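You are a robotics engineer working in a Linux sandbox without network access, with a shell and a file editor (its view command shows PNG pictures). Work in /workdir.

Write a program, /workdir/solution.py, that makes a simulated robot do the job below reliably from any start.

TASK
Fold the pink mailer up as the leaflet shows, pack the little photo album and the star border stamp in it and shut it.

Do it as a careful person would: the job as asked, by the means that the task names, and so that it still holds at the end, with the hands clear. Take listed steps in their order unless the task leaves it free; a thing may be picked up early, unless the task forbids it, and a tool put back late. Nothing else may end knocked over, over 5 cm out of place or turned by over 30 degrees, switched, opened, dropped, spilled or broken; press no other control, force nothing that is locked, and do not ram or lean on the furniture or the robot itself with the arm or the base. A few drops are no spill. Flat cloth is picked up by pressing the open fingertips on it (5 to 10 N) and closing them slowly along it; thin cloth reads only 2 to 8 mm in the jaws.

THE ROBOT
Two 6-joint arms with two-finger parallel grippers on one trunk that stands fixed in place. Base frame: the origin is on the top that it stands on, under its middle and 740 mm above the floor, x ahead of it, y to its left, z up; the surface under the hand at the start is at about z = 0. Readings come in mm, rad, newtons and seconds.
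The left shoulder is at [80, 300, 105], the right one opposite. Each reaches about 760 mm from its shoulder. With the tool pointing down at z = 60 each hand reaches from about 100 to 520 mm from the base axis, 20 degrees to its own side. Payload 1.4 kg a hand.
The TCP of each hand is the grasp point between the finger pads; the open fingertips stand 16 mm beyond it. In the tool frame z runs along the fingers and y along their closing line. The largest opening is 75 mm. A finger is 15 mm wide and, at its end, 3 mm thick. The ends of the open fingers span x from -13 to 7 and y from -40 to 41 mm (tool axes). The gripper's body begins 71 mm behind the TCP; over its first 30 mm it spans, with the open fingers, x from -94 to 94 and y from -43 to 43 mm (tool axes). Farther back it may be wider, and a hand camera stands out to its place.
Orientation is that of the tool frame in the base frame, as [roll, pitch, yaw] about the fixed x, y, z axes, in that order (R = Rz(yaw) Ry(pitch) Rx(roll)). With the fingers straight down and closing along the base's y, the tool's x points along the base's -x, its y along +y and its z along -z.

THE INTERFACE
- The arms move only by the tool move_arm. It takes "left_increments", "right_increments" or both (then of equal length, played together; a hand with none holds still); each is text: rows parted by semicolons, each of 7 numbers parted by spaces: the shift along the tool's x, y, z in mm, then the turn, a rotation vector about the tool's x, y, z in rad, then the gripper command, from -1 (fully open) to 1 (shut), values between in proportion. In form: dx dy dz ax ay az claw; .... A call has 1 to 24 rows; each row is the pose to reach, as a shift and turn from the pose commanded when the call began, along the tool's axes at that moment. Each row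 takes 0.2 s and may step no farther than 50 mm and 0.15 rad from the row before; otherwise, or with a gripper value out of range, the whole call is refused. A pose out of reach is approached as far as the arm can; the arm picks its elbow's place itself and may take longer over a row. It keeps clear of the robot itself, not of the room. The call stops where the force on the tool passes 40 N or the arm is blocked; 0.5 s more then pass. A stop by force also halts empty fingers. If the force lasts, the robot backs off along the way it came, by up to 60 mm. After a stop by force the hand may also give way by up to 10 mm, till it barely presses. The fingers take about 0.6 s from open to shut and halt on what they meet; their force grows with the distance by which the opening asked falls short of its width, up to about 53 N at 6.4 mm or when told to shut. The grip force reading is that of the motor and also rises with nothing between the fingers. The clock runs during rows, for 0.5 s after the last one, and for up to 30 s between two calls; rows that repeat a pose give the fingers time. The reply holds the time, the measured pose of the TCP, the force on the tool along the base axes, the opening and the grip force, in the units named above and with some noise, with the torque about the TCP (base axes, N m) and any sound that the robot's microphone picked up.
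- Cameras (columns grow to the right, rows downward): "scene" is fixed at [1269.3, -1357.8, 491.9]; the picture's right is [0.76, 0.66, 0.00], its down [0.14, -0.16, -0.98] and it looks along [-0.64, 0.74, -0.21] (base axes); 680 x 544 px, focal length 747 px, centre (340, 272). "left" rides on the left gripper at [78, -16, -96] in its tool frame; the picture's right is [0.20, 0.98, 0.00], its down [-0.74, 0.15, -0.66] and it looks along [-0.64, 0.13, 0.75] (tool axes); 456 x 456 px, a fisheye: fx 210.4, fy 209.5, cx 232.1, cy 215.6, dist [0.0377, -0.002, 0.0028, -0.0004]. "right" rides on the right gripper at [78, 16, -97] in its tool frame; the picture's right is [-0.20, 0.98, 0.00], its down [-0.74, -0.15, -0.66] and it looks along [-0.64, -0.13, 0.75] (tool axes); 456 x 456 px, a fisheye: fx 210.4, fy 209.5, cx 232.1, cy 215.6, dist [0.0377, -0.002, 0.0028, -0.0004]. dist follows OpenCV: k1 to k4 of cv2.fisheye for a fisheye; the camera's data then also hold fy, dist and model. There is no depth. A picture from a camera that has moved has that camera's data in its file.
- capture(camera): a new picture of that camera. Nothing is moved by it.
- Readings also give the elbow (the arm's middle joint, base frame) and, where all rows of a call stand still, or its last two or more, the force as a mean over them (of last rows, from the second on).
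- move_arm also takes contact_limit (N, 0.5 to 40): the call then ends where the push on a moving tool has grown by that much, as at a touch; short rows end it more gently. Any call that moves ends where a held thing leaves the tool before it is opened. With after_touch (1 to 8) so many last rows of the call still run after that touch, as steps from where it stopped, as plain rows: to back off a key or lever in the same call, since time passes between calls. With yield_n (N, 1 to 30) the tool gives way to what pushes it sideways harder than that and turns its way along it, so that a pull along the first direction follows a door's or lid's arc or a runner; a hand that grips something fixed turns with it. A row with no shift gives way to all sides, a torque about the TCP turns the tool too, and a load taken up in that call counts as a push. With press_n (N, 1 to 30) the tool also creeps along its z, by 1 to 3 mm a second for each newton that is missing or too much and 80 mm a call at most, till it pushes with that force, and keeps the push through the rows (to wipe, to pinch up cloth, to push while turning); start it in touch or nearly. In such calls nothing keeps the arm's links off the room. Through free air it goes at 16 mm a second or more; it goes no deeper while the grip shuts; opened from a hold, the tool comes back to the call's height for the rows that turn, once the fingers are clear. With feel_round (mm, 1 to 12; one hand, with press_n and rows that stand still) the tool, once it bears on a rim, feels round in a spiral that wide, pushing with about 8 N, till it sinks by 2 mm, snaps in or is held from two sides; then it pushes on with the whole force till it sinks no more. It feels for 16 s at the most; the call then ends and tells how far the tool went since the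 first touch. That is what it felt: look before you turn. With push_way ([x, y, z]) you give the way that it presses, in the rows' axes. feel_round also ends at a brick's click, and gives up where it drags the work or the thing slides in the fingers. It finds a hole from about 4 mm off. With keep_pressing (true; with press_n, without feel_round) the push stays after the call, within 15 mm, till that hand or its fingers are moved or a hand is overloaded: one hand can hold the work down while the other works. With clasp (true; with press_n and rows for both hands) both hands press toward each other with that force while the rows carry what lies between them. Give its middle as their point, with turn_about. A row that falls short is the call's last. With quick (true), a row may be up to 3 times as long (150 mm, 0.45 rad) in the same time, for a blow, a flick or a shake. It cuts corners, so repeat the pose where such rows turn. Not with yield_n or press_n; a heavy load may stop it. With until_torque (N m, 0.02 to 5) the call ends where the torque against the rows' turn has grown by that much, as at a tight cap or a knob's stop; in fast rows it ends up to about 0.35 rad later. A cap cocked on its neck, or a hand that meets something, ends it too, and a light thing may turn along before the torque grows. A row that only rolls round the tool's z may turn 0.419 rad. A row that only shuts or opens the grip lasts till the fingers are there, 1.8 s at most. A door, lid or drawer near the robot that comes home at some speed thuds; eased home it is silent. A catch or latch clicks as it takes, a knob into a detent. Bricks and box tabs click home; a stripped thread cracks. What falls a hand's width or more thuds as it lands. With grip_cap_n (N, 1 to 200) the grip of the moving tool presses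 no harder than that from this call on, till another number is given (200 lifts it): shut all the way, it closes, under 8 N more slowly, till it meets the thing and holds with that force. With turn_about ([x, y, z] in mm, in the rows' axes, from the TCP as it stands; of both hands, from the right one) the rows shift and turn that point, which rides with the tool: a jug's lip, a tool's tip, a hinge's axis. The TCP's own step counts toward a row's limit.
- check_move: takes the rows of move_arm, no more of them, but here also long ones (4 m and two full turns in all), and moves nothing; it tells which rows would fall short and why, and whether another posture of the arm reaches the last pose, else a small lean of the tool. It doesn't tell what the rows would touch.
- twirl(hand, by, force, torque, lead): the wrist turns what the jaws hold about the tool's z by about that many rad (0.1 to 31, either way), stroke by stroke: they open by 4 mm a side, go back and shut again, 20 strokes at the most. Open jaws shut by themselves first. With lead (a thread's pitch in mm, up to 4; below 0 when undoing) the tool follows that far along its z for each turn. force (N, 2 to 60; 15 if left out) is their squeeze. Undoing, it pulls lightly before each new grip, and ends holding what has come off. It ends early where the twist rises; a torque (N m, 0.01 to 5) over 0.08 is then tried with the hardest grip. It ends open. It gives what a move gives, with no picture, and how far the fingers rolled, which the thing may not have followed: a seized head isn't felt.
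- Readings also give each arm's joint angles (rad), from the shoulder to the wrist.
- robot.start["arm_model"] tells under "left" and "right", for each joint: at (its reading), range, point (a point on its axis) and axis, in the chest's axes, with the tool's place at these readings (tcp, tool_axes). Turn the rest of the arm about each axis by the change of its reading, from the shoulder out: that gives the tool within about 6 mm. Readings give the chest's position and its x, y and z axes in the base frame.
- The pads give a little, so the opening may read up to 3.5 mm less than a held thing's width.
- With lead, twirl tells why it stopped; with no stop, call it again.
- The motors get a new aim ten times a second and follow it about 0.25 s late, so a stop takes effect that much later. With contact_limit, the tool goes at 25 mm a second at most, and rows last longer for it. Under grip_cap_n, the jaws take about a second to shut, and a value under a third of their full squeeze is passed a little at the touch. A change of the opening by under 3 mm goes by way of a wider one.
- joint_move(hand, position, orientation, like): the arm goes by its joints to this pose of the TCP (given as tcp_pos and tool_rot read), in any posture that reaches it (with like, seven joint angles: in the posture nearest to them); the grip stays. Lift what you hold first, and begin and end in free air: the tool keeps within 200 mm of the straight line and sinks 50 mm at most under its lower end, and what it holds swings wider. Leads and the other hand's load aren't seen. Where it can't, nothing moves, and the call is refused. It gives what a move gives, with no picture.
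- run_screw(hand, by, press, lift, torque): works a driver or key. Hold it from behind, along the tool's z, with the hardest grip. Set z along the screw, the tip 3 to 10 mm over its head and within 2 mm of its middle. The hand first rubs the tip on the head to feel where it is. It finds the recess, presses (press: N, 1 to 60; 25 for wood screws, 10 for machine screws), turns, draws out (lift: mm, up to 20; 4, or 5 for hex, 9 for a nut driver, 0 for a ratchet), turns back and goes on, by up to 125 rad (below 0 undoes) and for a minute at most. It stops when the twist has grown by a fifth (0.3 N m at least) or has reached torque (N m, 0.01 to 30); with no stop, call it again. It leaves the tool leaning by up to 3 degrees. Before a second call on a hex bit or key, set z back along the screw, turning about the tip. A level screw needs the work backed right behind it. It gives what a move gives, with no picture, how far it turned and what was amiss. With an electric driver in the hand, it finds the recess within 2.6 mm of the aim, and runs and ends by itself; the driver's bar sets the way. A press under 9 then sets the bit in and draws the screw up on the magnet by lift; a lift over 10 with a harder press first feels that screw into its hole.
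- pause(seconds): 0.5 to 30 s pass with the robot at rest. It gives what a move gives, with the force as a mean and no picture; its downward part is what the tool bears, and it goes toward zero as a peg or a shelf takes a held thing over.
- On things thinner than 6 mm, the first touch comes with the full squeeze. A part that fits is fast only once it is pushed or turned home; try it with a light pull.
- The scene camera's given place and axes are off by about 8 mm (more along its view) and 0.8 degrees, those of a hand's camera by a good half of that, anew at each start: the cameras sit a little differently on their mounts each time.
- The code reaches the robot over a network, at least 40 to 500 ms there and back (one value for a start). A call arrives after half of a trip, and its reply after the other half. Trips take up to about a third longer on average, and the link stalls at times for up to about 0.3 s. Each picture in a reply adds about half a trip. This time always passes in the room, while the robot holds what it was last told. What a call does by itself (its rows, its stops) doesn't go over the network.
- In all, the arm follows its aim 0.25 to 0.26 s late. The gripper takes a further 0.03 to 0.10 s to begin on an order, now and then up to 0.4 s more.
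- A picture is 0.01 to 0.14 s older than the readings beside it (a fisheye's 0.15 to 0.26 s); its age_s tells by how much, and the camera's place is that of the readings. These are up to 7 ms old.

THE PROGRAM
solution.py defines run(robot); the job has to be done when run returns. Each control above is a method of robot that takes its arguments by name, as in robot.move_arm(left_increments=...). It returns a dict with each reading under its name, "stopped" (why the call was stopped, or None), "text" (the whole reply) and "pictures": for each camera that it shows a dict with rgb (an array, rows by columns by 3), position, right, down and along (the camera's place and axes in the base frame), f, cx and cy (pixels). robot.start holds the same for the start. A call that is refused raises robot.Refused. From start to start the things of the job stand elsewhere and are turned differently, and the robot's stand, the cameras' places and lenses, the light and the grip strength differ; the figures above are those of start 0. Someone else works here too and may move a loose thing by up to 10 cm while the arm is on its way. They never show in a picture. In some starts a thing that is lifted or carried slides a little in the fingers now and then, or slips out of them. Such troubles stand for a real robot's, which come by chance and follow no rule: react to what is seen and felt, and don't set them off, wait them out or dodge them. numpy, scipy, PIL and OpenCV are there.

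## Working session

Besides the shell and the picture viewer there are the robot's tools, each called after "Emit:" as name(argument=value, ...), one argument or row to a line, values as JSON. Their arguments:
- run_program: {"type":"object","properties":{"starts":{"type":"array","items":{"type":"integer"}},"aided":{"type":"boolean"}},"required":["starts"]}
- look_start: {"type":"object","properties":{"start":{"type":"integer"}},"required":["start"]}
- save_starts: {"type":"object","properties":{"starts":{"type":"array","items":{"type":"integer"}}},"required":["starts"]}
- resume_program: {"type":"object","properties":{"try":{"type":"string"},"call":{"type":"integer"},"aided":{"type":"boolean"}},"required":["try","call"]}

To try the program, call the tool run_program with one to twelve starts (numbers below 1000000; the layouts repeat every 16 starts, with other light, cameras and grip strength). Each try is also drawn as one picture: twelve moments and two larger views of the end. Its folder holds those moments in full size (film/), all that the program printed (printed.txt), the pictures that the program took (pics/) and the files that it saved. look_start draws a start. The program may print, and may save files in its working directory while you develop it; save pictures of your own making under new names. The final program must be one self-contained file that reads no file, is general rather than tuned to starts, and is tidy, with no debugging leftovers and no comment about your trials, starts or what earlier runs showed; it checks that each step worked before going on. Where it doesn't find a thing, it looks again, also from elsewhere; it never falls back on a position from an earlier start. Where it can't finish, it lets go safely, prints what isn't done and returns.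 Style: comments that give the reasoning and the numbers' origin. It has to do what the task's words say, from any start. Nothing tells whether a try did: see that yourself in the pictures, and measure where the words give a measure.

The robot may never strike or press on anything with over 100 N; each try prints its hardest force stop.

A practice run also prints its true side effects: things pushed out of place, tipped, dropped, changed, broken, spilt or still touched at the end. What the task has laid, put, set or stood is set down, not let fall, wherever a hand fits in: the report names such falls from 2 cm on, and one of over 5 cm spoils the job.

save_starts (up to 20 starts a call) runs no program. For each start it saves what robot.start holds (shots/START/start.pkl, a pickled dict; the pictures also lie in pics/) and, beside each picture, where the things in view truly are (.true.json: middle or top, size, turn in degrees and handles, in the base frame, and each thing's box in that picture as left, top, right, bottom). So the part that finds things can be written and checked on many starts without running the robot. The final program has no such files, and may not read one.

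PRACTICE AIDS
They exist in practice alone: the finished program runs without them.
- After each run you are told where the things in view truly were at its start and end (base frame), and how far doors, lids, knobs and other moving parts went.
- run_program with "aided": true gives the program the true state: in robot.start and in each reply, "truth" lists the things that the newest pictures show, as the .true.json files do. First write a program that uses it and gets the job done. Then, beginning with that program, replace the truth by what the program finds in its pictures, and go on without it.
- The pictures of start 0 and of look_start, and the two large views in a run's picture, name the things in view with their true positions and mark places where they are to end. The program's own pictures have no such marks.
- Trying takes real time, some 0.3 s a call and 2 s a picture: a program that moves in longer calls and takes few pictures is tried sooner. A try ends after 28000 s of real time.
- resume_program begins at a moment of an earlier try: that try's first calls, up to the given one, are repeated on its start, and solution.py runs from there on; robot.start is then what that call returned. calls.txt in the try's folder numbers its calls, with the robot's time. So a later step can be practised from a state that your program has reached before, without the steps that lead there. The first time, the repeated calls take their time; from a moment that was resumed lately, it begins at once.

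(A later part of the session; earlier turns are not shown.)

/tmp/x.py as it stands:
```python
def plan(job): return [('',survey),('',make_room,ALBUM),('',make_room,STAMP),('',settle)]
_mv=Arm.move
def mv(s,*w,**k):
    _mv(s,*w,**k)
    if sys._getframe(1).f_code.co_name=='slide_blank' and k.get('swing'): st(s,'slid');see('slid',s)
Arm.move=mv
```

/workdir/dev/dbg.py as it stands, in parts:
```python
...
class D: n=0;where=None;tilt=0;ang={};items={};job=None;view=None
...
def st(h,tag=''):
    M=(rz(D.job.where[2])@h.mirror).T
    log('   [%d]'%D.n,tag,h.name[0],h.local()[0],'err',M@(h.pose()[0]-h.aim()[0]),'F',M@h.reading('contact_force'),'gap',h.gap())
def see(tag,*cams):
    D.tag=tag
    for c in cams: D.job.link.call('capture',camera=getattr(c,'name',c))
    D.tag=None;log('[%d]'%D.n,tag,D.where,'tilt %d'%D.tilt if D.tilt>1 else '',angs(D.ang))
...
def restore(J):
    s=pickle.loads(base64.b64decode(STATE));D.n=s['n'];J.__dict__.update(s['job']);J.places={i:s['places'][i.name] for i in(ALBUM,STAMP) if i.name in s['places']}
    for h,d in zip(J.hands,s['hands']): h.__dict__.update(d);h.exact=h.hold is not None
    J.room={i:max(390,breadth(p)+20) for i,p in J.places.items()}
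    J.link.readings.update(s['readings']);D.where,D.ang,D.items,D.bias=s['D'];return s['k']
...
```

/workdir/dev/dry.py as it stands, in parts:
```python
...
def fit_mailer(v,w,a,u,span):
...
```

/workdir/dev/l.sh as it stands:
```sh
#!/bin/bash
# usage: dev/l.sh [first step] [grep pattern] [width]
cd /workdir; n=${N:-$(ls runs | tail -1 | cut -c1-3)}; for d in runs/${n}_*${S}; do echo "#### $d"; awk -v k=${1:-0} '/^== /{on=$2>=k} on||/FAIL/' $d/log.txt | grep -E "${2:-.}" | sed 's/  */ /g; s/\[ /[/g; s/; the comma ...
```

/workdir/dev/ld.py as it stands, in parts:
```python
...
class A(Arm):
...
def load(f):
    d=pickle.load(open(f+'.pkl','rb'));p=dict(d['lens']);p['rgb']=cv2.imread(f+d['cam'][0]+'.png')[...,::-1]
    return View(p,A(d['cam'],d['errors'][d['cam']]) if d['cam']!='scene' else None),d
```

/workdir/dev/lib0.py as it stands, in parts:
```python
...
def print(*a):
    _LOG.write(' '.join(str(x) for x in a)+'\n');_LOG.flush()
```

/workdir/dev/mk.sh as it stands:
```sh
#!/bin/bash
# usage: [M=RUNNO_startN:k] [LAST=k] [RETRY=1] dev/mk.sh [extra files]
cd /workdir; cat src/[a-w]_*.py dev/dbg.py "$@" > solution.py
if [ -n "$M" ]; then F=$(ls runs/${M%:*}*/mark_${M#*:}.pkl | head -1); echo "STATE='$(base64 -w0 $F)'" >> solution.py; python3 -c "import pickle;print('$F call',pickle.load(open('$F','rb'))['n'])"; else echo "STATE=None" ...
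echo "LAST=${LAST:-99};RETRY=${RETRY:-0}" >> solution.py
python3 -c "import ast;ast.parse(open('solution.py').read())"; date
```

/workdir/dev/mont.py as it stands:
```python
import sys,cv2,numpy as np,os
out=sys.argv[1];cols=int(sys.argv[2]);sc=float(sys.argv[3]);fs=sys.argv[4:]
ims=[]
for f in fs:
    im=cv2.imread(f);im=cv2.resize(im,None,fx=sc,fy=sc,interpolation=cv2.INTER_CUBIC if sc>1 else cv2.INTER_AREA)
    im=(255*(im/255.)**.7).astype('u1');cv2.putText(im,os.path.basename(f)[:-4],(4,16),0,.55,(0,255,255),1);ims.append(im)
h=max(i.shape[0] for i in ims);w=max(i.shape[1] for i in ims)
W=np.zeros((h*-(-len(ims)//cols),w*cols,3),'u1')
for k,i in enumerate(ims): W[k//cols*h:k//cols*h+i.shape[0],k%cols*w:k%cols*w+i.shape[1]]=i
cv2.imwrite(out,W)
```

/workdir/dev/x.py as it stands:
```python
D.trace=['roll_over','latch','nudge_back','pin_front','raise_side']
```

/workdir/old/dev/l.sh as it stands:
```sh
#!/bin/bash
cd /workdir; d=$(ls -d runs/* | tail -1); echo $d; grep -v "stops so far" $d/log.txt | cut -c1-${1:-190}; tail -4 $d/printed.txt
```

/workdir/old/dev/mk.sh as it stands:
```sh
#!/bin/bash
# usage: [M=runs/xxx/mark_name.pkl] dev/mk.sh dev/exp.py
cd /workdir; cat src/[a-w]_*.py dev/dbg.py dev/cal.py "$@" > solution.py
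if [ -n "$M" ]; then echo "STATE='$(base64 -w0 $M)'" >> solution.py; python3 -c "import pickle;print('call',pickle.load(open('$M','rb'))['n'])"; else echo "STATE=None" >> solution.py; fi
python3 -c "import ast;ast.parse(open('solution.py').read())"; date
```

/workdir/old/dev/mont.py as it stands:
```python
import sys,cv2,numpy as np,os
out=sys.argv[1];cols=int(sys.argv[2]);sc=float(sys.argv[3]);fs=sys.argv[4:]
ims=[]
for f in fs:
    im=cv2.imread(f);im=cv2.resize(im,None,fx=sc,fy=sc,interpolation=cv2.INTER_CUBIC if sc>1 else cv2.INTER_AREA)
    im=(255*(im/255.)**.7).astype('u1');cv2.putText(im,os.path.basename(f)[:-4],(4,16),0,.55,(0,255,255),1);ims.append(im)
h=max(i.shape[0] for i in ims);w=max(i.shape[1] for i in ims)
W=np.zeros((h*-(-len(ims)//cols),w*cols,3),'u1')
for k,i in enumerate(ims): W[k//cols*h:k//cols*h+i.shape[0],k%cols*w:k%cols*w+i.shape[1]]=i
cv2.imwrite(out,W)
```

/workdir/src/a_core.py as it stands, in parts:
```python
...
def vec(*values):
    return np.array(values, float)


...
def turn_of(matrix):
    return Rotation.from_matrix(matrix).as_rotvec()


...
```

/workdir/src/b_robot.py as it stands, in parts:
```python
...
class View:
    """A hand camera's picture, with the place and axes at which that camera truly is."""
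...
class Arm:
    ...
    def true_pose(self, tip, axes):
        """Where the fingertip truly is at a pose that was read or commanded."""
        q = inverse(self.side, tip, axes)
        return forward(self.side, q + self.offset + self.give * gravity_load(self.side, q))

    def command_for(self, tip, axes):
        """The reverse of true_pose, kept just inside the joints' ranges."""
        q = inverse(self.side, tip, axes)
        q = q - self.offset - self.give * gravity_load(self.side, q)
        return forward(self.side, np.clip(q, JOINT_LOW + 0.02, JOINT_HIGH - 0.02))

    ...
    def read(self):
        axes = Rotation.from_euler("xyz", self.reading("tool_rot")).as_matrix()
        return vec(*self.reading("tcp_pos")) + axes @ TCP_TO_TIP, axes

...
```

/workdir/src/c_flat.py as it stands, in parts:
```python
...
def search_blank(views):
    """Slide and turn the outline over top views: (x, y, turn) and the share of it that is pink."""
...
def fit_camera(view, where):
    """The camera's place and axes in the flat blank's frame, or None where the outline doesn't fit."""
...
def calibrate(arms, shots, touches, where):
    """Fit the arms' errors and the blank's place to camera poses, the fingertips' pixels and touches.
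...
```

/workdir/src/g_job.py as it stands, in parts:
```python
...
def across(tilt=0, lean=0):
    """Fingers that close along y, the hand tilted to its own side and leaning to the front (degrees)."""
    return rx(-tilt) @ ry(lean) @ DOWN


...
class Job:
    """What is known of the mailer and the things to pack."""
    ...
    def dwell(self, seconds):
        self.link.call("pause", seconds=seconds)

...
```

Emit:
run_program(
  starts=[57],
  aided=true,
)

```text
start 57: the program ran to its end; ended at 604 s after 293 calls; force stops 0; side effects: none; picture: runs/068_start57/film.png
truly, at the start (base frame, mm): pink mailer middle [245.0, 202.0, 2.0], turned 128.0 degrees; little photo album middle [215.0, -214.0, 10.0], turned -5.0 degrees; pink mailer inside top [242.0, 199.0, 3.0], turned 128.0 degrees; star border stamp middle [284.0, 495.0, 11.0], turned -146.0 degrees; pink mailer right inner wall middle [129.0, 352.0, 2.0], turned to 0.0 degrees (shut 90.0, open 0.0); pink mailer right wall top middle [150.0, 325.0, 2.0], turned to 0.0 degrees (shut 90.0, open 0.0); pink mailer right front ear middle [246.0, 342.0, 2.0], turned to -0.0 degrees (shut 90.0, open 0.0); pink mailer right outer wall middle [172.0, 297.0, 2.0], turned to -0.0 degrees (shut 90.0, open 0.0); pink mailer right back ear middle [109.0, 236.0, 2.0], turned to 0.0 degrees (shut 90.0, open 0.0); pink mailer front wall middle [314.0, 255.0, 2.0], turned to 0.0 degrees (shut 90.0, open 0.0); pink mailer left inner wall middle [360.0, 52.0, 2.0], turned to 0.0 degrees (shut 90.0, open 0.0); pink mailer left wall top middle [339.0, 79.0, 2.0], turned to 0.0 degrees (shut 90.0, open 0.0); pink mailer right lid wing middle [45.0, 175.0, 2.0], turned to 0.0 degrees (shut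 90.0, open 0.0); pink mailer left lid wing middle [167.0, 16.0, 2.0], turned to 0.0 degrees (shut 90.0, open 0.0); pink mailer left back ear middle [243.0, 62.0, 2.0], turned to 0.0 degrees (shut 90.0, open 0.0); pink mailer back wall middle [175.0, 148.0, 2.0], turned to -0.0 degrees (shut 90.0, open 0.0)
truly, at the end (base frame, mm): pink mailer middle [275.0, 0.0, 2.0], turned 89.0 degrees; little photo album middle [246.0, -299.0, 10.0], turned -1.0 degrees; pink mailer inside top [271.0, 1.0, 3.0], turned 89.0 degrees; star border stamp middle [284.0, 495.0, 11.0], turned -146.0 degrees; pink mailer left wall top middle [273.0, -85.0, 64.0], turned to 92.1 degrees (shut 90.0, open 0.0); pink mailer left lid wing middle [212.0, -98.0, 120.0], turned to 0.8 degrees (shut 90.0, open 0.0); pink mailer left outer wall middle [273.0, -88.0, 33.0], turned to 89.5 degrees (shut 90.0, open 0.0); pink mailer left inner wall middle [273.0, -81.0, 33.0], turned to 87.3 degrees (shut 90.0, open 0.0); pink mailer lid middle [214.0, 2.0, 119.0], turned to 0.1 degrees (shut 90.0, open 0.0); pink mailer tuck flap middle [211.0, 2.0, 202.0], turned to 0.0 degrees (shut 90.0, open 0.0); pink mailer front wall middle [333.0, -1.0, 33.0], turned to 88.3 degrees (shut 90.0, open 0.0); pink mailer right inner wall middle [279.0, 189.0, 4.0], turned to 1.1 degrees (shut 90.0, open 0.0); pink mailer right lid wing middle [216.0, 102.0, 120.0], turned to 0.3 degrees (shut 90.0, open 0.0); pink mailer back wall middle [217.0, 2.0, 33.0], turned to 87.6 degrees (shut 90.0, open 0.0); pink mailer right wall top middle [279.0, 155.0, 2.0], turned to 1.2 degrees (shut 90.0, open 0.0); pink mailer right front ear middle [335.0, 109.0, 32.0], turned to 0.1 degrees (shut 90.0, open 0.0)
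truly, parts that move: pink mailer right inner wall turns from 90 (shut) to 0 (open) degrees: 0 at the start, 0 to 1.2 on the way, 1.1 at the end; pink mailer right wall top turns from 90 (shut) to 0 (open) degrees: 0 at the start, -0.3 to 1.4 on the way, 1.2 at the end; pink mailer right front ear turns from 90 (shut) to 0 (open) degrees: -0 at the start, -0 to 0.3 on the way, 0.1 at the end; pink mailer right outer wall turns from 90 (shut) to 0 (open) degrees: -0 at the start, -0.1 to 2.4 on the way, 0.7 at the end; pink mailer right back ear turns from 90 (shut) to 0 (open) degrees: 0 at the start, -41.3 to 0.3 on the way, -20.2 at the end; pink mailer front wall turns from 90 (shut) to 0 (open) degrees: 0 at the start, -5.5 to 108.1 on the way, 88.3 at the end; pink mailer left inner wall turns from 90 (shut) to 0 (open) degrees: 0 at the start, 0 to 106.6 on the way, 87.3 at the end; pink mailer left wall top turns from 90 (shut) to 0 (open) degrees: 0 at the start, 0 to 99.2 on the way, 92.1 at the end
```

```bash
cd /workdir && dev/l.sh 0 . 200
```

```text
#### runs/068_start57
== 0 survey call 0 t=0
search [250 190 42] 0.53 true [245 202 38]
search [215 155 54] 0.05 true [245 202 38]
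cal [247 202 38.5] true [245 202 38] n 9 miss [2 0 1 2 3 1 2 4 2] cam [1.4 -1 1.2] [2.8 -1.3 -4.3]
== 1 make_room album call 31 t=65
[33] album 0.86 [218 -217 356] true (215.0, -214.0, 10.0, -5.0, 0)
[36] album 0.80 [219 -214 356] true (215.0, -214.0, 10.0, -5.0, 0)
[39] album 0.80 [218 -213 356] true (215.0, -214.0, 10.0, -5.0, 0)
 [45] felt 3.5 r [-287.9 302 1.7] err [-0.8 0.9 1.8] F [2.7 0.4 13.6] gap 74.1
 [54] felt 10.6 r [-315.8 388 8.9] err [-0.3 0 2.9] F [0.8 2.3 12.8] gap 51.5
== 2 make_room stamp call 57 t=107
[60] stamp 0.87 [279 502 215] true (284.0, 495.0, 11.0, -146.0, 0)
== 3 settle call 62 t=123
[64] fit l [248.9 205.4 38.9] s 0.64 | d [1.8 3.4 0.3] 
 [70] felt 5.1 l [-11 -0.4 3.5] err [-1 -0.4 2.6] F [0.5 -2.1 11.3] gap 0.0
[74] fit l [251.1 53.1 30.4] s 0.64 | d [2.1 1.1 0.9] 
 [80] felt 7.0 l [-9 1.8 5.6] err [1.1 1.8 4.6] F [-0.7 -1.3 10.9] gap 0.0
[84] fit l [249.7 18.7 28 ] s 0.73 | d [1.6 1.7 0.5] 
 [115] felt 8.3 l [9.9 23.5 6.7] err [-0.1 0.4 4.5] F [-0.5 -1.6 11.7] gap 0.0
 [149] felt 6.9 r [9.1 24.4 5.8] err [-0.9 1.2 3.6] F [0.5 -0.1 9.1] gap 0.0
cal [248.6 19.9 27.4] true [246 17 27] n 28 miss [1 1 3 2 2 3 1 1 1 2 1 2 0 1 3 2 4 2 4 2 2 2 2 1 2 3 3 1] cam [3 -0.9 -0.8] [2.6 -2.4 -2.6]
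== 4 lift_front call 152 t=266
[155] fit r [250.6 18.6 27.3] s 0.59 F=1 | d [2 -1.3 -0 ] F=0
[164] fit r [249.8 16 26.2] s 0.58 F=5 | d [3.3 -1.9 -0.2] F=4
 [170] stopped in row 4 (right hand): the held thing left the tool
[175] fit r [247.1 13.8 25.7] s 0.54 F=26 | d [2.6 -2.1 0.3] F=28
[185] fit r [247.5 12.4 25.5] s 0.50 F=57 | d [2.9 -1.5 0.1] F=58
== 5 start_back call 185 t=345
[189] fit r [247.1 12 25.6] s 0.68 F=57 | d [2.5 -1.9 0.2] F=58
[195] fit l [361.1 -14.3 3.1] s 0.85 F=89 | d [2.5 1.8 -0.2] F=87
[209] fit r [314.7 -2.5 -1.6] s 0.82 B=69 F=58 | d [1.1 -2.4 0.1] B=69 F=59
== 6 crease_back call 209 t=407
[212] fit l [314.8 1.5 -1.4] s 0.81 B=69 F=59 be-=-0 be+=1 | d [1.2 1.6 0.2] B=69 F=59 be-=0 be+=-0
 [219] felt 6.4 l [-10.9 182.5 4.5] err [-0.9 0.5 3.8] F [-1.1 2.7 13.9] gap 70.6
[222] fit r [314.5 -2.5 -1.6] s 0.84 B=69 F=59 be-=1 be+=-1 | d [0.9 -2.4 0 ] B=69 F=59 be-=0 be+=-0
[224] nudge_bac r [-107 112 112] F [1 0 1] g0 [314 -0 -2] B=79 F=59 w-=2
[233] fit r [320.2 -1.6 -0.2] s 0.74 B=91 F=58 be-=-21 be+=-30 | d [1.6 -1.5 0.5] B=90 F=59 be-=-20 be+=-20
== 7 fold_ears right call 233 t=463
[236] fit l [320.5 1.9 -0 ] s 0.66 B=91 F=59 | d [1.9 2 0.6] B=90 F=59
[242] pin_front l [56 61 15] F [-1 0 6] g2 [279 -1 0] B=83 F=89 be-=-20 be+=-20
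[244] fit r [279.8 -2.6 0.1] s 0.77 B=83 F=88 be-=-21 fe-=0 | d [1.2 -1.5 -0.3] B=83 F=88 be-=-20 fe-=0
[255] fit r [283 -0.9 -0.4] s 0.79 B=84 F=89 be-=88 fe-=87 | d [2.4 -1.8 0.3] B=84 F=89 be-=88 fe-=87
== 8 fold_side right call 255 t=528
[257] fit r [283.2 -1.1 -0.4] s 0.78 B=84 F=89 in-=-3 out-=-1 top-=-3 | d [2.6 -2 0.2] B=84 F=89 in-=-0 out-=0 top-=0
[265] fit r [279.4 2 -0.6] s 0.79 B=84 F=88 in-=8 out-=27 top-=-4 | d [0.8 -0.9 0 ] B=84 F=88 in-=1 out-=28 top-=1
[267] nudge_bac r [-109 111 108] F [1 -0 1] g0 [279 3 -1] B=91 L=1 be-=88 fe-=87 in-=1 in+=1 out-=28 top-=1 top+=1
[269] raise_sid r [-95 150 114] F [-0 0 -2] g0 [279 3 -1] 
[272] raise_sid r [-1 235 50] F [-0 -0 1] g0 [279 3 -1] 
[274] raise_sid r [2 96 110] F [2 2 -1] g0 [278 4 -2] L=-0 fe-=89 in-=4 out-=82 top-=5
[276] roll_over r [-5 73 44] F [-2 2 2] g43 [278 4 -1] B=89 be-=89 in-=38 out-=88 top-=92
[278] latch r [-8 77 40] F [3 -2 6] g27 [278 4 -1] fe-=90 in-=52 out-=90 top-=99
[280] latch r [-9 84 42] F [5 -5 9] g9 [278 4 -2] in-=107 top-=74
 [281] heard: click, click
[282] latch r [-9 84 41] F [0 4 5] g11 [278 4 -1] in-=97 top-=84
[284] latch r [-6 76 38] F [0 -1 -1] g26 [278 4 -1] 
[292] fit r [279.4 2.4 -0.8] s 0.71 B=88 F=88 | d [1.8 -0.5 -0.1] B=88 F=88
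[293] END t=602 [275 0 -1] B=88 F=88 be+=-20
{'album': (246.0, -299.0, 10.0, -1.0, 0), 'stamp': (284.0, 495.0, 11.0, -146.0, 0)}
```

```bash
cd /workdir && M=068_start57:8 LAST=9 dev/mk.sh dev/x.py
```

```text
runs/068_start57/mark_8.pkl call 255
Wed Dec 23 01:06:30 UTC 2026
```

Emit:
resume_program(
  try="067_start57",
  call=268,
  aided=true,
)

```text
start 57: the program ran to its end; ended at 622 s after 31 calls; force stops 0; side effects: none; picture: runs/069_start57/film.png
truly, at the start (base frame, mm): pink mailer middle [245.0, 202.0, 2.0], turned 128.0 degrees; little photo album middle [215.0, -214.0, 10.0], turned -5.0 degrees; pink mailer inside top [242.0, 199.0, 3.0], turned 128.0 degrees; star border stamp middle [284.0, 495.0, 11.0], turned -146.0 degrees; pink mailer right inner wall middle [129.0, 352.0, 2.0], turned to 0.0 degrees (shut 90.0, open 0.0); pink mailer right wall top middle [150.0, 325.0, 2.0], turned to 0.0 degrees (shut 90.0, open 0.0); pink mailer right front ear middle [246.0, 342.0, 2.0], turned to -0.0 degrees (shut 90.0, open 0.0); pink mailer right outer wall middle [172.0, 297.0, 2.0], turned to -0.0 degrees (shut 90.0, open 0.0); pink mailer right back ear middle [109.0, 236.0, 2.0], turned to 0.0 degrees (shut 90.0, open 0.0); pink mailer front wall middle [314.0, 255.0, 2.0], turned to 0.0 degrees (shut 90.0, open 0.0); pink mailer left inner wall middle [360.0, 52.0, 2.0], turned to 0.0 degrees (shut 90.0, open 0.0); pink mailer left wall top middle [339.0, 79.0, 2.0], turned to 0.0 degrees (shut 90.0, open 0.0); pink mailer right lid wing middle [45.0, 175.0, 2.0], turned to 0.0 degrees (shut 90.0, open 0.0); pink mailer left lid wing middle [167.0, 16.0, 2.0], turned to 0.0 degrees (shut 90.0, open 0.0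); pink mailer left back ear middle [243.0, 62.0, 2.0], turned to 0.0 degrees (shut 90.0, open 0.0); pink mailer back wall middle [175.0, 148.0, 2.0], turned to -0.0 degrees (shut 90.0, open 0.0)
truly, at the end (base frame, mm): pink mailer middle [274.0, -2.0, 2.0], turned 89.0 degrees; little photo album middle [246.0, -299.0, 10.0], turned -1.0 degrees; pink mailer inside top [270.0, -2.0, 3.0], turned 89.0 degrees; star border stamp middle [284.0, 495.0, 11.0], turned -146.0 degrees; pink mailer left wall top middle [273.0, -87.0, 65.0], turned to 84.2 degrees (shut 90.0, open 0.0); pink mailer left lid wing middle [208.0, -101.0, 120.0], turned to -0.4 degrees (shut 90.0, open 0.0); pink mailer left front ear middle [305.0, -88.0, 33.0], turned to 89.5 degrees (shut 90.0, open 0.0); pink mailer left inner wall middle [273.0, -83.0, 34.0], turned to 95.1 degrees (shut 90.0, open 0.0); pink mailer left outer wall middle [272.0, -90.0, 33.0], turned to 89.6 degrees (shut 90.0, open 0.0); pink mailer left back ear middle [239.0, -86.0, 33.0], turned to 89.5 degrees (shut 90.0, open 0.0); pink mailer lid middle [210.0, 0.0, 119.0], turned to -0.3 degrees (shut 90.0, open 0.0); pink mailer tuck flap middle [204.0, 0.0, 202.0], turned to 0.0 degrees (shut 90.0, open 0.0); pink mailer front wall middle [332.0, -3.0, 33.0], turned to 87.4 degrees (shut 90.0, open 0.0); pink mailer right inner wall middle [278.0, 187.0, 4.0], turned to 0.9 degrees (shut 90.0, open 0.0); pink mailer right lid wing middle [212.0, 100.0, 120.0], turned to 0.2 degrees (shut 90.0, open 0.0); pink mailer back wall middle [216.0, -1.0, 33.0], turned to 86.3 degrees (shut 90.0, open 0.0)
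truly, parts that move: pink mailer right inner wall turns from 90 (shut) to 0 (open) degrees: 0 at the start, 0 to 1 on the way, 0.9 at the end; pink mailer right wall top turns from 90 (shut) to 0 (open) degrees: 0 at the start, -0.3 to 1.2 on the way, 1.1 at the end; pink mailer right front ear turns from 90 (shut) to 0 (open) degrees: -0 at the start, -0 to 0.2 on the way, -0 at the end; pink mailer right outer wall turns from 90 (shut) to 0 (open) degrees: -0 at the start, -0 to 2.5 on the way, 0.8 at the end; pink mailer right back ear turns from 90 (shut) to 0 (open) degrees: 0 at the start, -45.6 to 0.3 on the way, -22.9 at the end; pink mailer front wall turns from 90 (shut) to 0 (open) degrees: 0 at the start, -6.2 to 107.7 on the way, 87.4 at the end; pink mailer left inner wall turns from 90 (shut) to 0 (open) degrees: 0 at the start, 0 to 112.7 on the way, 95.1 at the end; pink mailer left wall top turns from 90 (shut) to 0 (open) degrees: 0 at the start, 0 to 97.5 on the way, 84.2 at the end
```

```bash
cd /workdir && dev/l.sh 0 . 200
```

```text
#### runs/069_start57
== 8 fold_side right call 255 t=528
[258] fit r [278.1 -0.9 -0.4] s 0.78 B=85 F=88 in-=10 out-=27 top-=-5 | d [0.5 -0.8 0.3] B=84 F=88 in-=1 out-=28 top-=1
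[260] nudge_bac r [-104 111 111] F [1 0 1] g0 [278 -0 -1] B=92 F=88 L=1 be-=89 be+=-23 fe-=87 in-=1 out-=28 top-=1 top+=1 w-=1
[262] raise_sid r [-94 152 115] F [-1 -1 -2] g0 [278 -0 -1] 
[265] raise_sid r [-0 234 50] F [0 -1 1] g0 [278 -0 -1] 
[267] raise_sid r [-1 97 106] F [0 0 -2] g0 [277 2 -2] tilt 2 fe-=88 in-=4 out-=80 out+=2 top-=4 w-=-0
[269] roll_over r [-5 72 43] F [-2 1 1] g42 [278 2 -1] B=85 L=-0 in-=37 out-=88 out+=1 top-=93
[271] latch r [-6 76 39] F [0 -1 7] g28 [278 2 -1] B=86 be-=93 fe-=91 in-=54 out-=90 top-=98
[273] latch r [-8 83 41] F [6 -5 10] g9 [277 2 -2] be-=90 fe-=90 in-=113 top-=67
 [274] heard: click, click
[275] latch r [-8 84 40] F [5 -0 8] g11 [277 2 -1] in-=101 top-=80
[277] latch r [-7 77 38] F [2 -2 -0] g26 [277 1 -1] in-=100
[285] fit r [278.5 -0.8 -0.8] s 0.77 B=86 F=87 | d [1.9 -1.7 -0.1] B=86 F=87
[286] END t=621 [274 -2 -1] B=86 F=87 be+=-23 in-=95 top-=84
{'album': (246.0, -299.0, 10.0, -1.0, 0), 'stamp': (284.0, 495.0, 11.0, -146.0, 0)}
```

```bash
cd /workdir && cat src/c_flat.py src/d_box.py; cat runs/067_start57/pics/313_right.json; cat dev/ld.py
```

```text
# ---------------------------------------------------------------- the flat blank

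CARD = 3.0
# Half of the blank's outline in its own frame (x to the front wall, y along the creases of the
# front and back walls), in mm, measured on top views of it.
OUTLINE = [(118.8, 0), (118.8, 85), (117, 85), (115.5, 112.5), (102, 137), (66, 137), (58.1, 137),
           (58.1, 152), (54.1, 152), (54, 159), (51.4, 220.4), (-51.4, 220.4), (-54, 159), (-54.1, 152),
           (-58.1, 152), (-58.1, 137), (-66, 137), (-102, 137), (-115.5, 112.5), (-117, 85), (-122, 78),
           (-128.6, 95.5), (-139.6, 109), (-153.5, 120.6), (-168.5, 130.4), (-206.4, 130.4), (-223.3, 77.4),
           (-229, 77), (-229, 71), (-267, 70.5), (-281, 64), (-286, 50), (-286, 0)]
# The sides of that outline that are clean, straight edges with free table beside them.
CLEAN_SIDES = (0, 2, 3, 4, 6, 9, 10, 11, 14, 16, 17, 21, 22, 23, 24, 25)


def outline_samples():
    """Points every 3 mm along the clean sides, less the thumb notch and the tabs, and their outward normals."""
    points, normals = [], []
    for side in (1, -1):
        for i in CLEAN_SIDES:
            a, b = vec(*OUTLINE[i]), vec(*OUTLINE[i + 1])
            length = np.linalg.norm(b - a)
            way = (b - a) / length
            for x, y in a + np.arange(3, length - 2.9, 3)[:, None] * way:
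                on_notch, on_tab = y < 13, y > 219 and 18 < abs(x) < 43
                if not (on_notch or on_tab):
                    points.append((x, side * y, CARD))
                    normals.append((way[1], -side * way[0], 0))
    return np.array(points), np.array(normals)


EDGE_POINTS, EDGE_NORMALS = outline_samples()


def placed(where, points):
    """Points of the mailer's frame in the base frame; where is x, y and the turn in degrees."""
    return np.asarray(points, float) @ rz(where[2]).T + (where[0], where[1], 0)


def search_blank(views):
    """Slide and turn the outline over top views: (x, y, turn) and the share of it that is pink."""
    cell, half = 5.0, 62
    xs, ys = np.arange(-260, 800, cell), np.arange(-750, 750, cell)
    votes = 0
    for view in views:
        rgb = view.from_above(xs, ys, CARD)
        bright = rgb.mean(2)
        # What isn't pink counts for less, as a thing on the blank may hide it; dark cells are out of view.
        votes = votes + np.where(rgb @ PINK > 0.2 * bright, 1.0, -0.6) * (bright > 55)
    votes, best = np.clip(votes, -1, 1).astype(np.float32), (-1, None)
    shape = np.array([(x, side * y, 0) for side in (1, -1) for x, y in OUTLINE[::side]])
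    for angle in range(-90, 91, 3):
        mask = np.zeros((2 * half + 1,) * 2, np.float32)
        cv2.fillPoly(mask, [np.round(placed((0, 0, angle), shape)[:, 1::-1] / cell + half).astype(np.int32)], 1)
        rim = cv2.dilate(mask, np.ones((9, 9))) - mask
        _, score, _, (j, i) = cv2.minMaxLoc(cv2.matchTemplate(votes, mask - rim, cv2.TM_CCORR))
        best = max(best, (score / (mask + rim).sum(), (xs[i + half], ys[j + half], angle)), key=lambda b: b[0])
    return vec(*best[1]), best[0]


def pink_edges(view, pixels, across, reach):
    """Along each line across, the place where pink ends most sharply, and whether it is a real edge."""
    steps = np.arange(-reach - 2, reach + 2.01, 0.5)
    lines = pixels[:, None] + steps[:, None] * across[:, None]
    pink, bright = sample(view.pink, lines), sample(view.bright, lines)
    drop = pink[:, :-4] - pink[:, 4:]
    k, i = np.arange(len(pixels)), drop[:, 2:-2].argmax(1) + 2
    before, peak, after = drop[k, i - 1], drop[k, i], drop[k, i + 1]
    offset = steps[i + 2] + 0.5 * np.clip(0.5 * (before - after) / (before - 2 * peak + after - 1e-9), -1, 1)
    beyond = np.minimum(i + 7, len(steps) - 1)
    # A dark finger in front of the blank ends the pink too, but isn't its edge.
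    real = (peak > 10) & (bright[k, beyond] > 0.6 * bright[k, i - 2]) & (pink[k, beyond] < 0.5 * pink[k, i - 1])
    return pixels + offset[:, None] * across, real


def across_edges(view, points, ways, outward, shift):
    """Pixels of edge points and the unit directions across their edges in the picture."""
    pixels = view.pixels(points, shift)
    across = unit(view.pixels(points + 0.5 * ways, shift) - pixels)[:, ::-1] * (1, -1)
    return pixels, across * np.sign(dot(view.pixels(points + 0.5 * outward, shift) - pixels, across))[:, None]


def fit_camera(view, where):
    """The camera's place and axes in the flat blank's frame, or None where the outline doesn't fit."""
    points, outward = placed(where, EDGE_POINTS), EDGE_NORMALS @ rz(where[2]).T

    def misfit(shift):
        # The readings may be off by some degrees and by a centimetre or more.
        return np.r_[dot(view.pixels(points, shift) - found, across)[real], shift / (4, 4, 4, 15, 15, 8)]

    shift = np.zeros(6)
    for reach in (24, 16, 10, 6, 4, 3):
        pixels, across = across_edges(view, points, np.cross(outward, (0, 0, 1)), outward, shift)
        found, real = pink_edges(view, pixels, across, reach)
        if real.sum() < 40:
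            return None
        fit = least_squares(misfit, shift, loss="cauchy", f_scale=reach / 6, max_nfev=12)
        shift = fit.x
    if (abs(fit.fun) < 0.8).sum() < max(50, 0.6 * real.sum()):
        return None
    place, axes = view.shifted(shift)
    return rz(-where[2]) @ (place - (where[0], where[1], 0)), rz(-where[2]) @ axes


def toe_pixel(views):
    """The end of the shut fingers in the picture: what stays dark while the background changes."""
    left, top = 200, 160
    patch = np.percentile([view.rgb[top:top + 70, left:left + 64, 0] for view in views], 75, axis=0)
    darkest = np.minimum.accumulate(patch.min(1) / np.median(patch, axis=1))
    row = np.interp(-(1 + darkest[-1]) / 2, -darkest, np.arange(len(darkest)))
    line = patch[min(int(row) + 3, len(patch) - 1)]
    weight = np.maximum(0, (np.median(line) + line.min()) / 2 - line) + 1e-9
    return vec(left + weight @ np.arange(len(line)) / weight.sum(), top + row)


def calibrate(arms, shots, touches, where):
    """Fit the arms' errors and the blank's place to camera poses, the fingertips' pixels and touches.

    It gives the blank's place, and for each shot how far the fingertip is from where it should be.
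    """
    joints = [inverse(view.arm.side, *view.read) for view, _ in shots]
    loads = [gravity_load(view.arm.side, q) for (view, _), q in zip(shots, joints)]
    toes = [[view for view, _ in shots if view.arm is arm] for arm in arms]
    toes = [(views[0], toe_pixel(views)) for views in toes]
    # The errors' likely sizes, after the interface's description.
    spread = np.repeat([2.5, 0.25, 0.4, 4], [6, 6, 3, 3])

    def misfit(x):
        """Each error in units of what its measurement is good for: mm, degrees or pixels."""
        for arm, errors in zip(arms, x[:36].reshape(2, 18)):
            arm.set_errors(errors)
        tips, errors = [], [x[:18] / spread, x[18:36] / spread]
        for (view, (place, axes)), q, load in zip(shots, joints, loads):
            arm = view.arm
            tip, tool = forward(arm.side, q + arm.offset + arm.give * load)
            seen_tool = rz(x[38]) @ axes @ arm.camera_axes.T
            seen_tip = placed(x[36:], place) - seen_tool @ arm.camera_place
            tips.append((seen_tip - tip) / 1.3)
            errors.append(np.degrees(turn_of(seen_tool @ tool.T)) / 0.35)
            if view in touches:
                errors.append([((seen_tip + seen_tool @ TOE)[2] - CARD + 0.2) / 0.15])
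        for view, pixel in toes:
            toe = view.place + view.axes @ view.arm.camera_axes.T @ (TOE - view.arm.camera_place)
            errors.append((view.pixels(toe) - pixel) / 0.3)
        return np.concatenate(tips + errors)

    start = least_squares(misfit, np.r_[np.zeros(36), where], max_nfev=4).x
    x = least_squares(misfit, start, loss="soft_l1", max_nfev=8).x
    return x[36:], 1.3 * np.linalg.norm(misfit(x)[:3 * len(shots)].reshape(-1, 3), axis=1)


# ---------------------------------------------------------------- the folding mailer

def mirrored(half):
    return half + [(x, -y) for x, y in half[::-1]]


# Each panel: its parent, a point on its crease, the way from the crease into the panel, and its
# corners in the flat blank's frame. The creases lie in the middle of the card's thickness.
PANELS = {
    "base": (None, None, None, mirrored([(56.5, 88.2), (-56.5, 88.2)])),
    "front": ("base", (56.5, 0), (1, 0), mirrored([(118.8, 85), (56.5, 85)])),
    "back": ("base", (-56.5, 0), (-1, 0), mirrored([(-56.5, 85), (-119, 85)])),
    "lid": ("back", (-119, 0), (-1, 0), mirrored([(-119, 77.2), (-229, 77.2)])),
    "flap": ("lid", (-229, 0), (-1, 0), mirrored([(-229, 71), (-267, 70.5), (-281, 64), (-286, 50)])),
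}
for _side in (1, -1):
    for _name, _parent, _corners in (
            ("front ear", "front", [(117, 85), (115.5, 112.5), (102, 137), (60.5, 137), (60.5, 85)]),
            ("back ear", "back", [(-60.5, 85), (-60.5, 137), (-102, 137), (-115.5, 112.5), (-117, 85)]),
            ("outer", "base", [(58.1, 88.2), (58.1, 151.3), (-58.1, 151.3), (-58.1, 88.2)]),
            ("top", ("outer", _side), [(54.1, 151.3), (54.1, 158.1), (-54.1, 158.1), (-54.1, 151.3)]),
            ("inner", ("top", _side), [(54, 158.1), (51.4, 220.4), (-51.4, 220.4), (-54, 158.1)]),
            ("wing", "lid", [(-122, 77.2), (-128.6, 95.5), (-139.6, 109), (-153.5, 120.6), (-168.5, 130.4),
                             (-206.4, 130.4), (-223.3, 77.2)])):
        PANELS[_name, _side] = (_parent, (0, _side * _corners[0][1]), (0, _side),
                                [(x, _side * y) for x, y in _corners[::_side]])


def panel_frames(angles):
    """For each panel the turn and shift that take points of the flat blank to their folded place."""
    frames = {"base": (np.eye(3), np.zeros(3))}
    for name, (parent, point, way, _) in PANELS.items():
        if parent:
            axes, origin = frames[parent]
            fold, pivot = turn(np.radians(angles.get(name, 0)) * vec(way[1], -way[0], 0)), vec(*point, CARD / 2)
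            frames[name] = axes @ fold, origin + axes @ (pivot - fold @ pivot)
    return frames
{"position": [287.2, -203.9, 209.6], "right": [-0.9805, 0.1808, 0.0775], "down": [0.1558, 0.4734, 0.8669], "along": [0.1201, 0.8621, -0.4924], "f": 210.4, "cx": 232.1, "cy": 215.6, "fy": 209.5, "dist": [0.0377, -0.002, 0.0028, -0.0004], "model": "fisheye", "age_s": 0.184}import glob,pickle,numpy as np
exec(open('/workdir/dev/geo.py').read())
class A(Arm):
    def __init__(s,n,e): s.name,s.side=n,SIDE[n];s.set_errors(e)
def load(f):
    d=pickle.load(open(f+'.pkl','rb'));p=dict(d['lens']);p['rgb']=cv2.imread(f+d['cam'][0]+'.png')[...,::-1]
    return View(p,A(d['cam'],d['errors'][d['cam']]) if d['cam']!='scene' else None),d
```

```bash
cd /workdir && cat > /tmp/t.py <<'E'
exec(open('/workdir/dev/ld.py').read())
m=pickle.load(open('runs/068_start57/mark_8.pkl','rb'))
arms=[A(h['name'],h['errors']) for h in m['hands']];old=[A(h['name'],h['errors']) for h in m['hands']]
def V(n,arms=arms):
    f=glob.glob('runs/067_start57/pics/%03d_*.png'%n)[0];p=json.load(open(f[:-3]+'json'));p['rgb']=cv2.imread(f)[...,::-1]
    return View(p,arms['right' in f])
ns=[int(f[-13:-10]) if 'right' in f else int(f[-12:-9]) for f in sorted(glob.glob('runs/067_start57/pics/1*.png'))]
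views=[V(n) for n in ns if n<=181]
w=search_blank([views[0],views[14]])[0];print(w)
shots=[(v,fit_camera(v,w)) for v in views];print([bool(f) for v,f in shots].count(False));shots=[s for s in shots if s[1]]
w,miss=calibrate(arms,shots,[views[13],views[27]],w);print(w,miss.round())
for a,b in zip(arms,old): print(a.errors,'\n',b.errors)
ang={'front':88,'back':84,('front ear',-1):87,('back ear',-1):88,('back ear',1):-20}
for A_ in(arms,old):
    print(fit_mailer(V(304,A_),vec(280,0,0),ang,{},25))
    print(fit_mailer(V(313,A_),vec(280,0,0),ang,{(k,-1):(-4,100) for k in('outer','top','inner')},25))
R=np.diag([1.,-1,1])@across(0,20)@np.diag([1.,-1,1]);c=arms[1].command_for(vec(275,-80,42),R);p=old[1].true_pose(*c);print(p[0],np.degrees(turn_of(p[1]@R.T)))
for h,a in zip(m['hands'],arms):
    h.update({k:getattr(a,k) for k in('errors','offset','give','camera_axes','camera_place')})
pickle.dump(m,open('runs/067_start57/mark_8.pkl','wb'))
E
python3 /tmp/t.py; cat > dev/probe.py <<'E'
def run(robot):
    J=D.job=Job(robot);restore(J);J.link.readings.update(robot.start);J.dwell(0.5)
    see('probe','left','right','scene');st(J.right);st(J.left)
E
M=067_start57:8 dev/mk.sh dev/probe.py
```

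```text
[250.  20.  27.]
0
[262.6  22.   28. ] [12. 27.  8. 24. 25. 22. 15. 30. 30. 29. 40. 28. 20.  6. 13. 21. 16. 23. 23. 23. 20. 29. 36. 23. 35. 21.  8. 12.  4.]
[ -0.9  10.9  -2.   -7.1  -0.   -6.9  -0.   -0.2  -0.   -1.   -0.1  -0.    0.1   0.   -1.4  21.9  -8.2 -49.8] 
 [-0.4  0.4 -1.  -0.2 -0.1 -5.2 -0.  -0.   0.2  0.2  0.   0.   0.1  0.1  0.2  3.  -0.9 -0.8]
[  1.6  11.1  -3.9  -7.4   0.6   0.7  -0.   -0.2   0.1  -0.8  -0.4  -0.    0.5  -0.5   0.3  21.4   3.9 -52.7] 
 [ 0.7 -0.1 -1.1 -0.7  0.3  1.2  0.   0.1  0.1  0.4  0.1 -0.   0.6 -0.2 -0.3  2.6 -2.4 -2.6]
(array([306.1,  -5.2,   0.3]), {'front': np.float64(88.499543490318), 'back': np.float64(85.40501775034431), ('front ear', -1): 87, ('back ear', -1): 88, ('back ear', 1): -20}, np.float64(0.7768686219921714))
(array([304.8,  -3.9,   0.3]), {'front': np.float64(87.30621770961297), 'back': np.float64(85.28816796537645), ('front ear', -1): 87, ('back ear', -1): 88, ('back ear', 1): -20, ('outer', -1): np.float64(28.18656130259151), ('top', -1): np.float64(-5.022646533330416), ('inner', -1): np.float64(8.76844649426369)}, np.float64(0.7852302658351993))
(array([280.4,  -2.3,  -0.4]), {'front': np.float64(88.94345228389058), 'back': np.float64(85.40026513487277), ('front ear', -1): 87, ('back ear', -1): 88, ('back ear', 1): -20}, np.float64(0.7763358077573786))
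(array([278.5,  -1.1,  -0.5]), {'front': np.float64(87.65856280588467), 'back': np.float64(85.27236510896054), ('front ear', -1): 87, ('back ear', -1): 88, ('back ear', 1): -20, ('outer', -1): np.float64(27.51175217585273), ('top', -1): np.float64(-4.591302433888397), ('inner', -1): np.float64(8.852055491634)}, np.float64(0.7854630833131331))
[252.3 -99.6  90.7] [ 0.4 -0.3 -1.4]
runs/067_start57/mark_8.pkl call 255
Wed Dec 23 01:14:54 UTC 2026
```

Emit:
resume_program(
  try="067_start57",
  call=274,
  aided=true,
)

```text
start 57: the program ran to its end; ended at 589 s after 4 calls; force stops 0; side effects: swap box front is still touched; swap box left inner is still touched; picture: runs/070_start57/film.png
truly, at the start (base frame, mm): pink mailer middle [245.0, 202.0, 2.0], turned 128.0 degrees; little photo album middle [215.0, -214.0, 10.0], turned -5.0 degrees; pink mailer inside top [242.0, 199.0, 3.0], turned 128.0 degrees; star border stamp middle [284.0, 495.0, 11.0], turned -146.0 degrees; pink mailer right inner wall middle [129.0, 352.0, 2.0], turned to 0.0 degrees (shut 90.0, open 0.0); pink mailer right wall top middle [150.0, 325.0, 2.0], turned to 0.0 degrees (shut 90.0, open 0.0); pink mailer right front ear middle [246.0, 342.0, 2.0], turned to -0.0 degrees (shut 90.0, open 0.0); pink mailer right outer wall middle [172.0, 297.0, 2.0], turned to -0.0 degrees (shut 90.0, open 0.0); pink mailer right back ear middle [109.0, 236.0, 2.0], turned to 0.0 degrees (shut 90.0, open 0.0); pink mailer front wall middle [314.0, 255.0, 2.0], turned to 0.0 degrees (shut 90.0, open 0.0); pink mailer left inner wall middle [360.0, 52.0, 2.0], turned to 0.0 degrees (shut 90.0, open 0.0); pink mailer left wall top middle [339.0, 79.0, 2.0], turned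 to 0.0 degrees (shut 90.0, open 0.0); pink mailer right lid wing middle [45.0, 175.0, 2.0], turned to 0.0 degrees (shut 90.0, open 0.0); pink mailer left lid wing middle [167.0, 16.0, 2.0], turned to 0.0 degrees (shut 90.0, open 0.0); pink mailer left back ear middle [243.0, 62.0, 2.0], turned to 0.0 degrees (shut 90.0, open 0.0); pink mailer back wall middle [175.0, 148.0, 2.0], turned to -0.0 degrees (shut 90.0, open 0.0)
truly, at the end (base frame, mm): pink mailer middle [274.0, -2.0, 2.0], turned 88.0 degrees; little photo album middle [246.0, -299.0, 10.0], turned -1.0 degrees; pink mailer inside top [270.0, -1.0, 3.0], turned 88.0 degrees; star border stamp middle [284.0, 495.0, 11.0], turned -146.0 degrees; pink mailer left wall top middle [271.0, -87.0, 66.0], turned to 65.7 degrees (shut 90.0, open 0.0); pink mailer left inner wall middle [272.0, -62.0, 46.0], turned to 68.2 degrees (shut 90.0, open 0.0); pink mailer left outer wall middle [271.0, -90.0, 33.0], turned to 89.7 degrees (shut 90.0, open 0.0); pink mailer left front ear middle [304.0, -88.0, 33.0], turned to 89.5 degrees (shut 90.0, open 0.0); pink mailer right front ear middle [335.0, 106.0, 32.0], turned to -0.0 degrees (shut 90.0, open 0.0); pink mailer left back ear middle [235.0, -86.0, 35.0], turned to 89.5 degrees (shut 90.0, open 0.0); pink mailer front wall middle [331.0, -3.0, 33.0], turned to 87.8 degrees (shut 90.0, open 0.0); pink mailer right outer wall middle [278.0, 118.0, 2.0], turned to 0.9 degrees (shut 90.0, open 0.0); pink mailer left lid wing middle [199.0, -99.0, 119.0], turned to 3.2 degrees (shut 90.0, open 0.0); pink mailer back wall middle [213.0, 0.0, 33.0], turned to 82.0 degrees (shut 90.0, open 0.0); pink mailer right wall top middle [279.0, 153.0, 3.0], turned to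 1.2 degrees (shut 90.0, open 0.0); pink mailer lid middle [200.0, 1.0, 118.0], turned to -0.5 degrees (shut 90.0, open 0.0)
truly, parts that move: pink mailer right inner wall turns from 90 (shut) to 0 (open) degrees: 0 at the start, 0 to 1 on the way, 1 at the end; pink mailer right wall top turns from 90 (shut) to 0 (open) degrees: 0 at the start, 0 to 1.2 on the way, 1.2 at the end; pink mailer right front ear turns from 90 (shut) to 0 (open) degrees: -0 at the start, -0 to -0 on the way, -0 at the end; pink mailer right outer wall turns from 90 (shut) to 0 (open) degrees: -0 at the start, -0 to 2.7 on the way, 0.9 at the end; pink mailer right back ear turns from 90 (shut) to 0 (open) degrees: 0 at the start, -22.9 to 0 on the way, -22.9 at the end; pink mailer front wall turns from 90 (shut) to 0 (open) degrees: 0 at the start, 0 to 87.8 on the way, 87.8 at the end; pink mailer left inner wall turns from 90 (shut) to 0 (open) degrees: 0 at the start, -13.6 to 68.2 on the way, 68.2 at the end; pink mailer left wall top turns from 90 (shut) to 0 (open) degrees: 0 at the start, -10.8 to 65.7 on the way, 65.7 at the end
```

```bash
cd /workdir && dev/l.sh 0 . 200; cat runs/070*/log.txt; python3 dev/mont.py /tmp/m.png 3 1.2 runs/070*/v*.png
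```

```text
#### runs/070_start57
[259] probe [274.  -2.  -2.]  B=82 F=88 be+=-20 in-=68 top-=66 w-=3
   [259]  r [ 6.8 56.6 -9.8] err [ -42.8    2.1 -100.2] F [-0.5 -0.5  1.4] gap 42.3
   [259]  l [ 78.4  51.4 -27. ] err [ 5.3 -6.6  5.8] F [-0.1  0.4 15.3] gap 2.0
```

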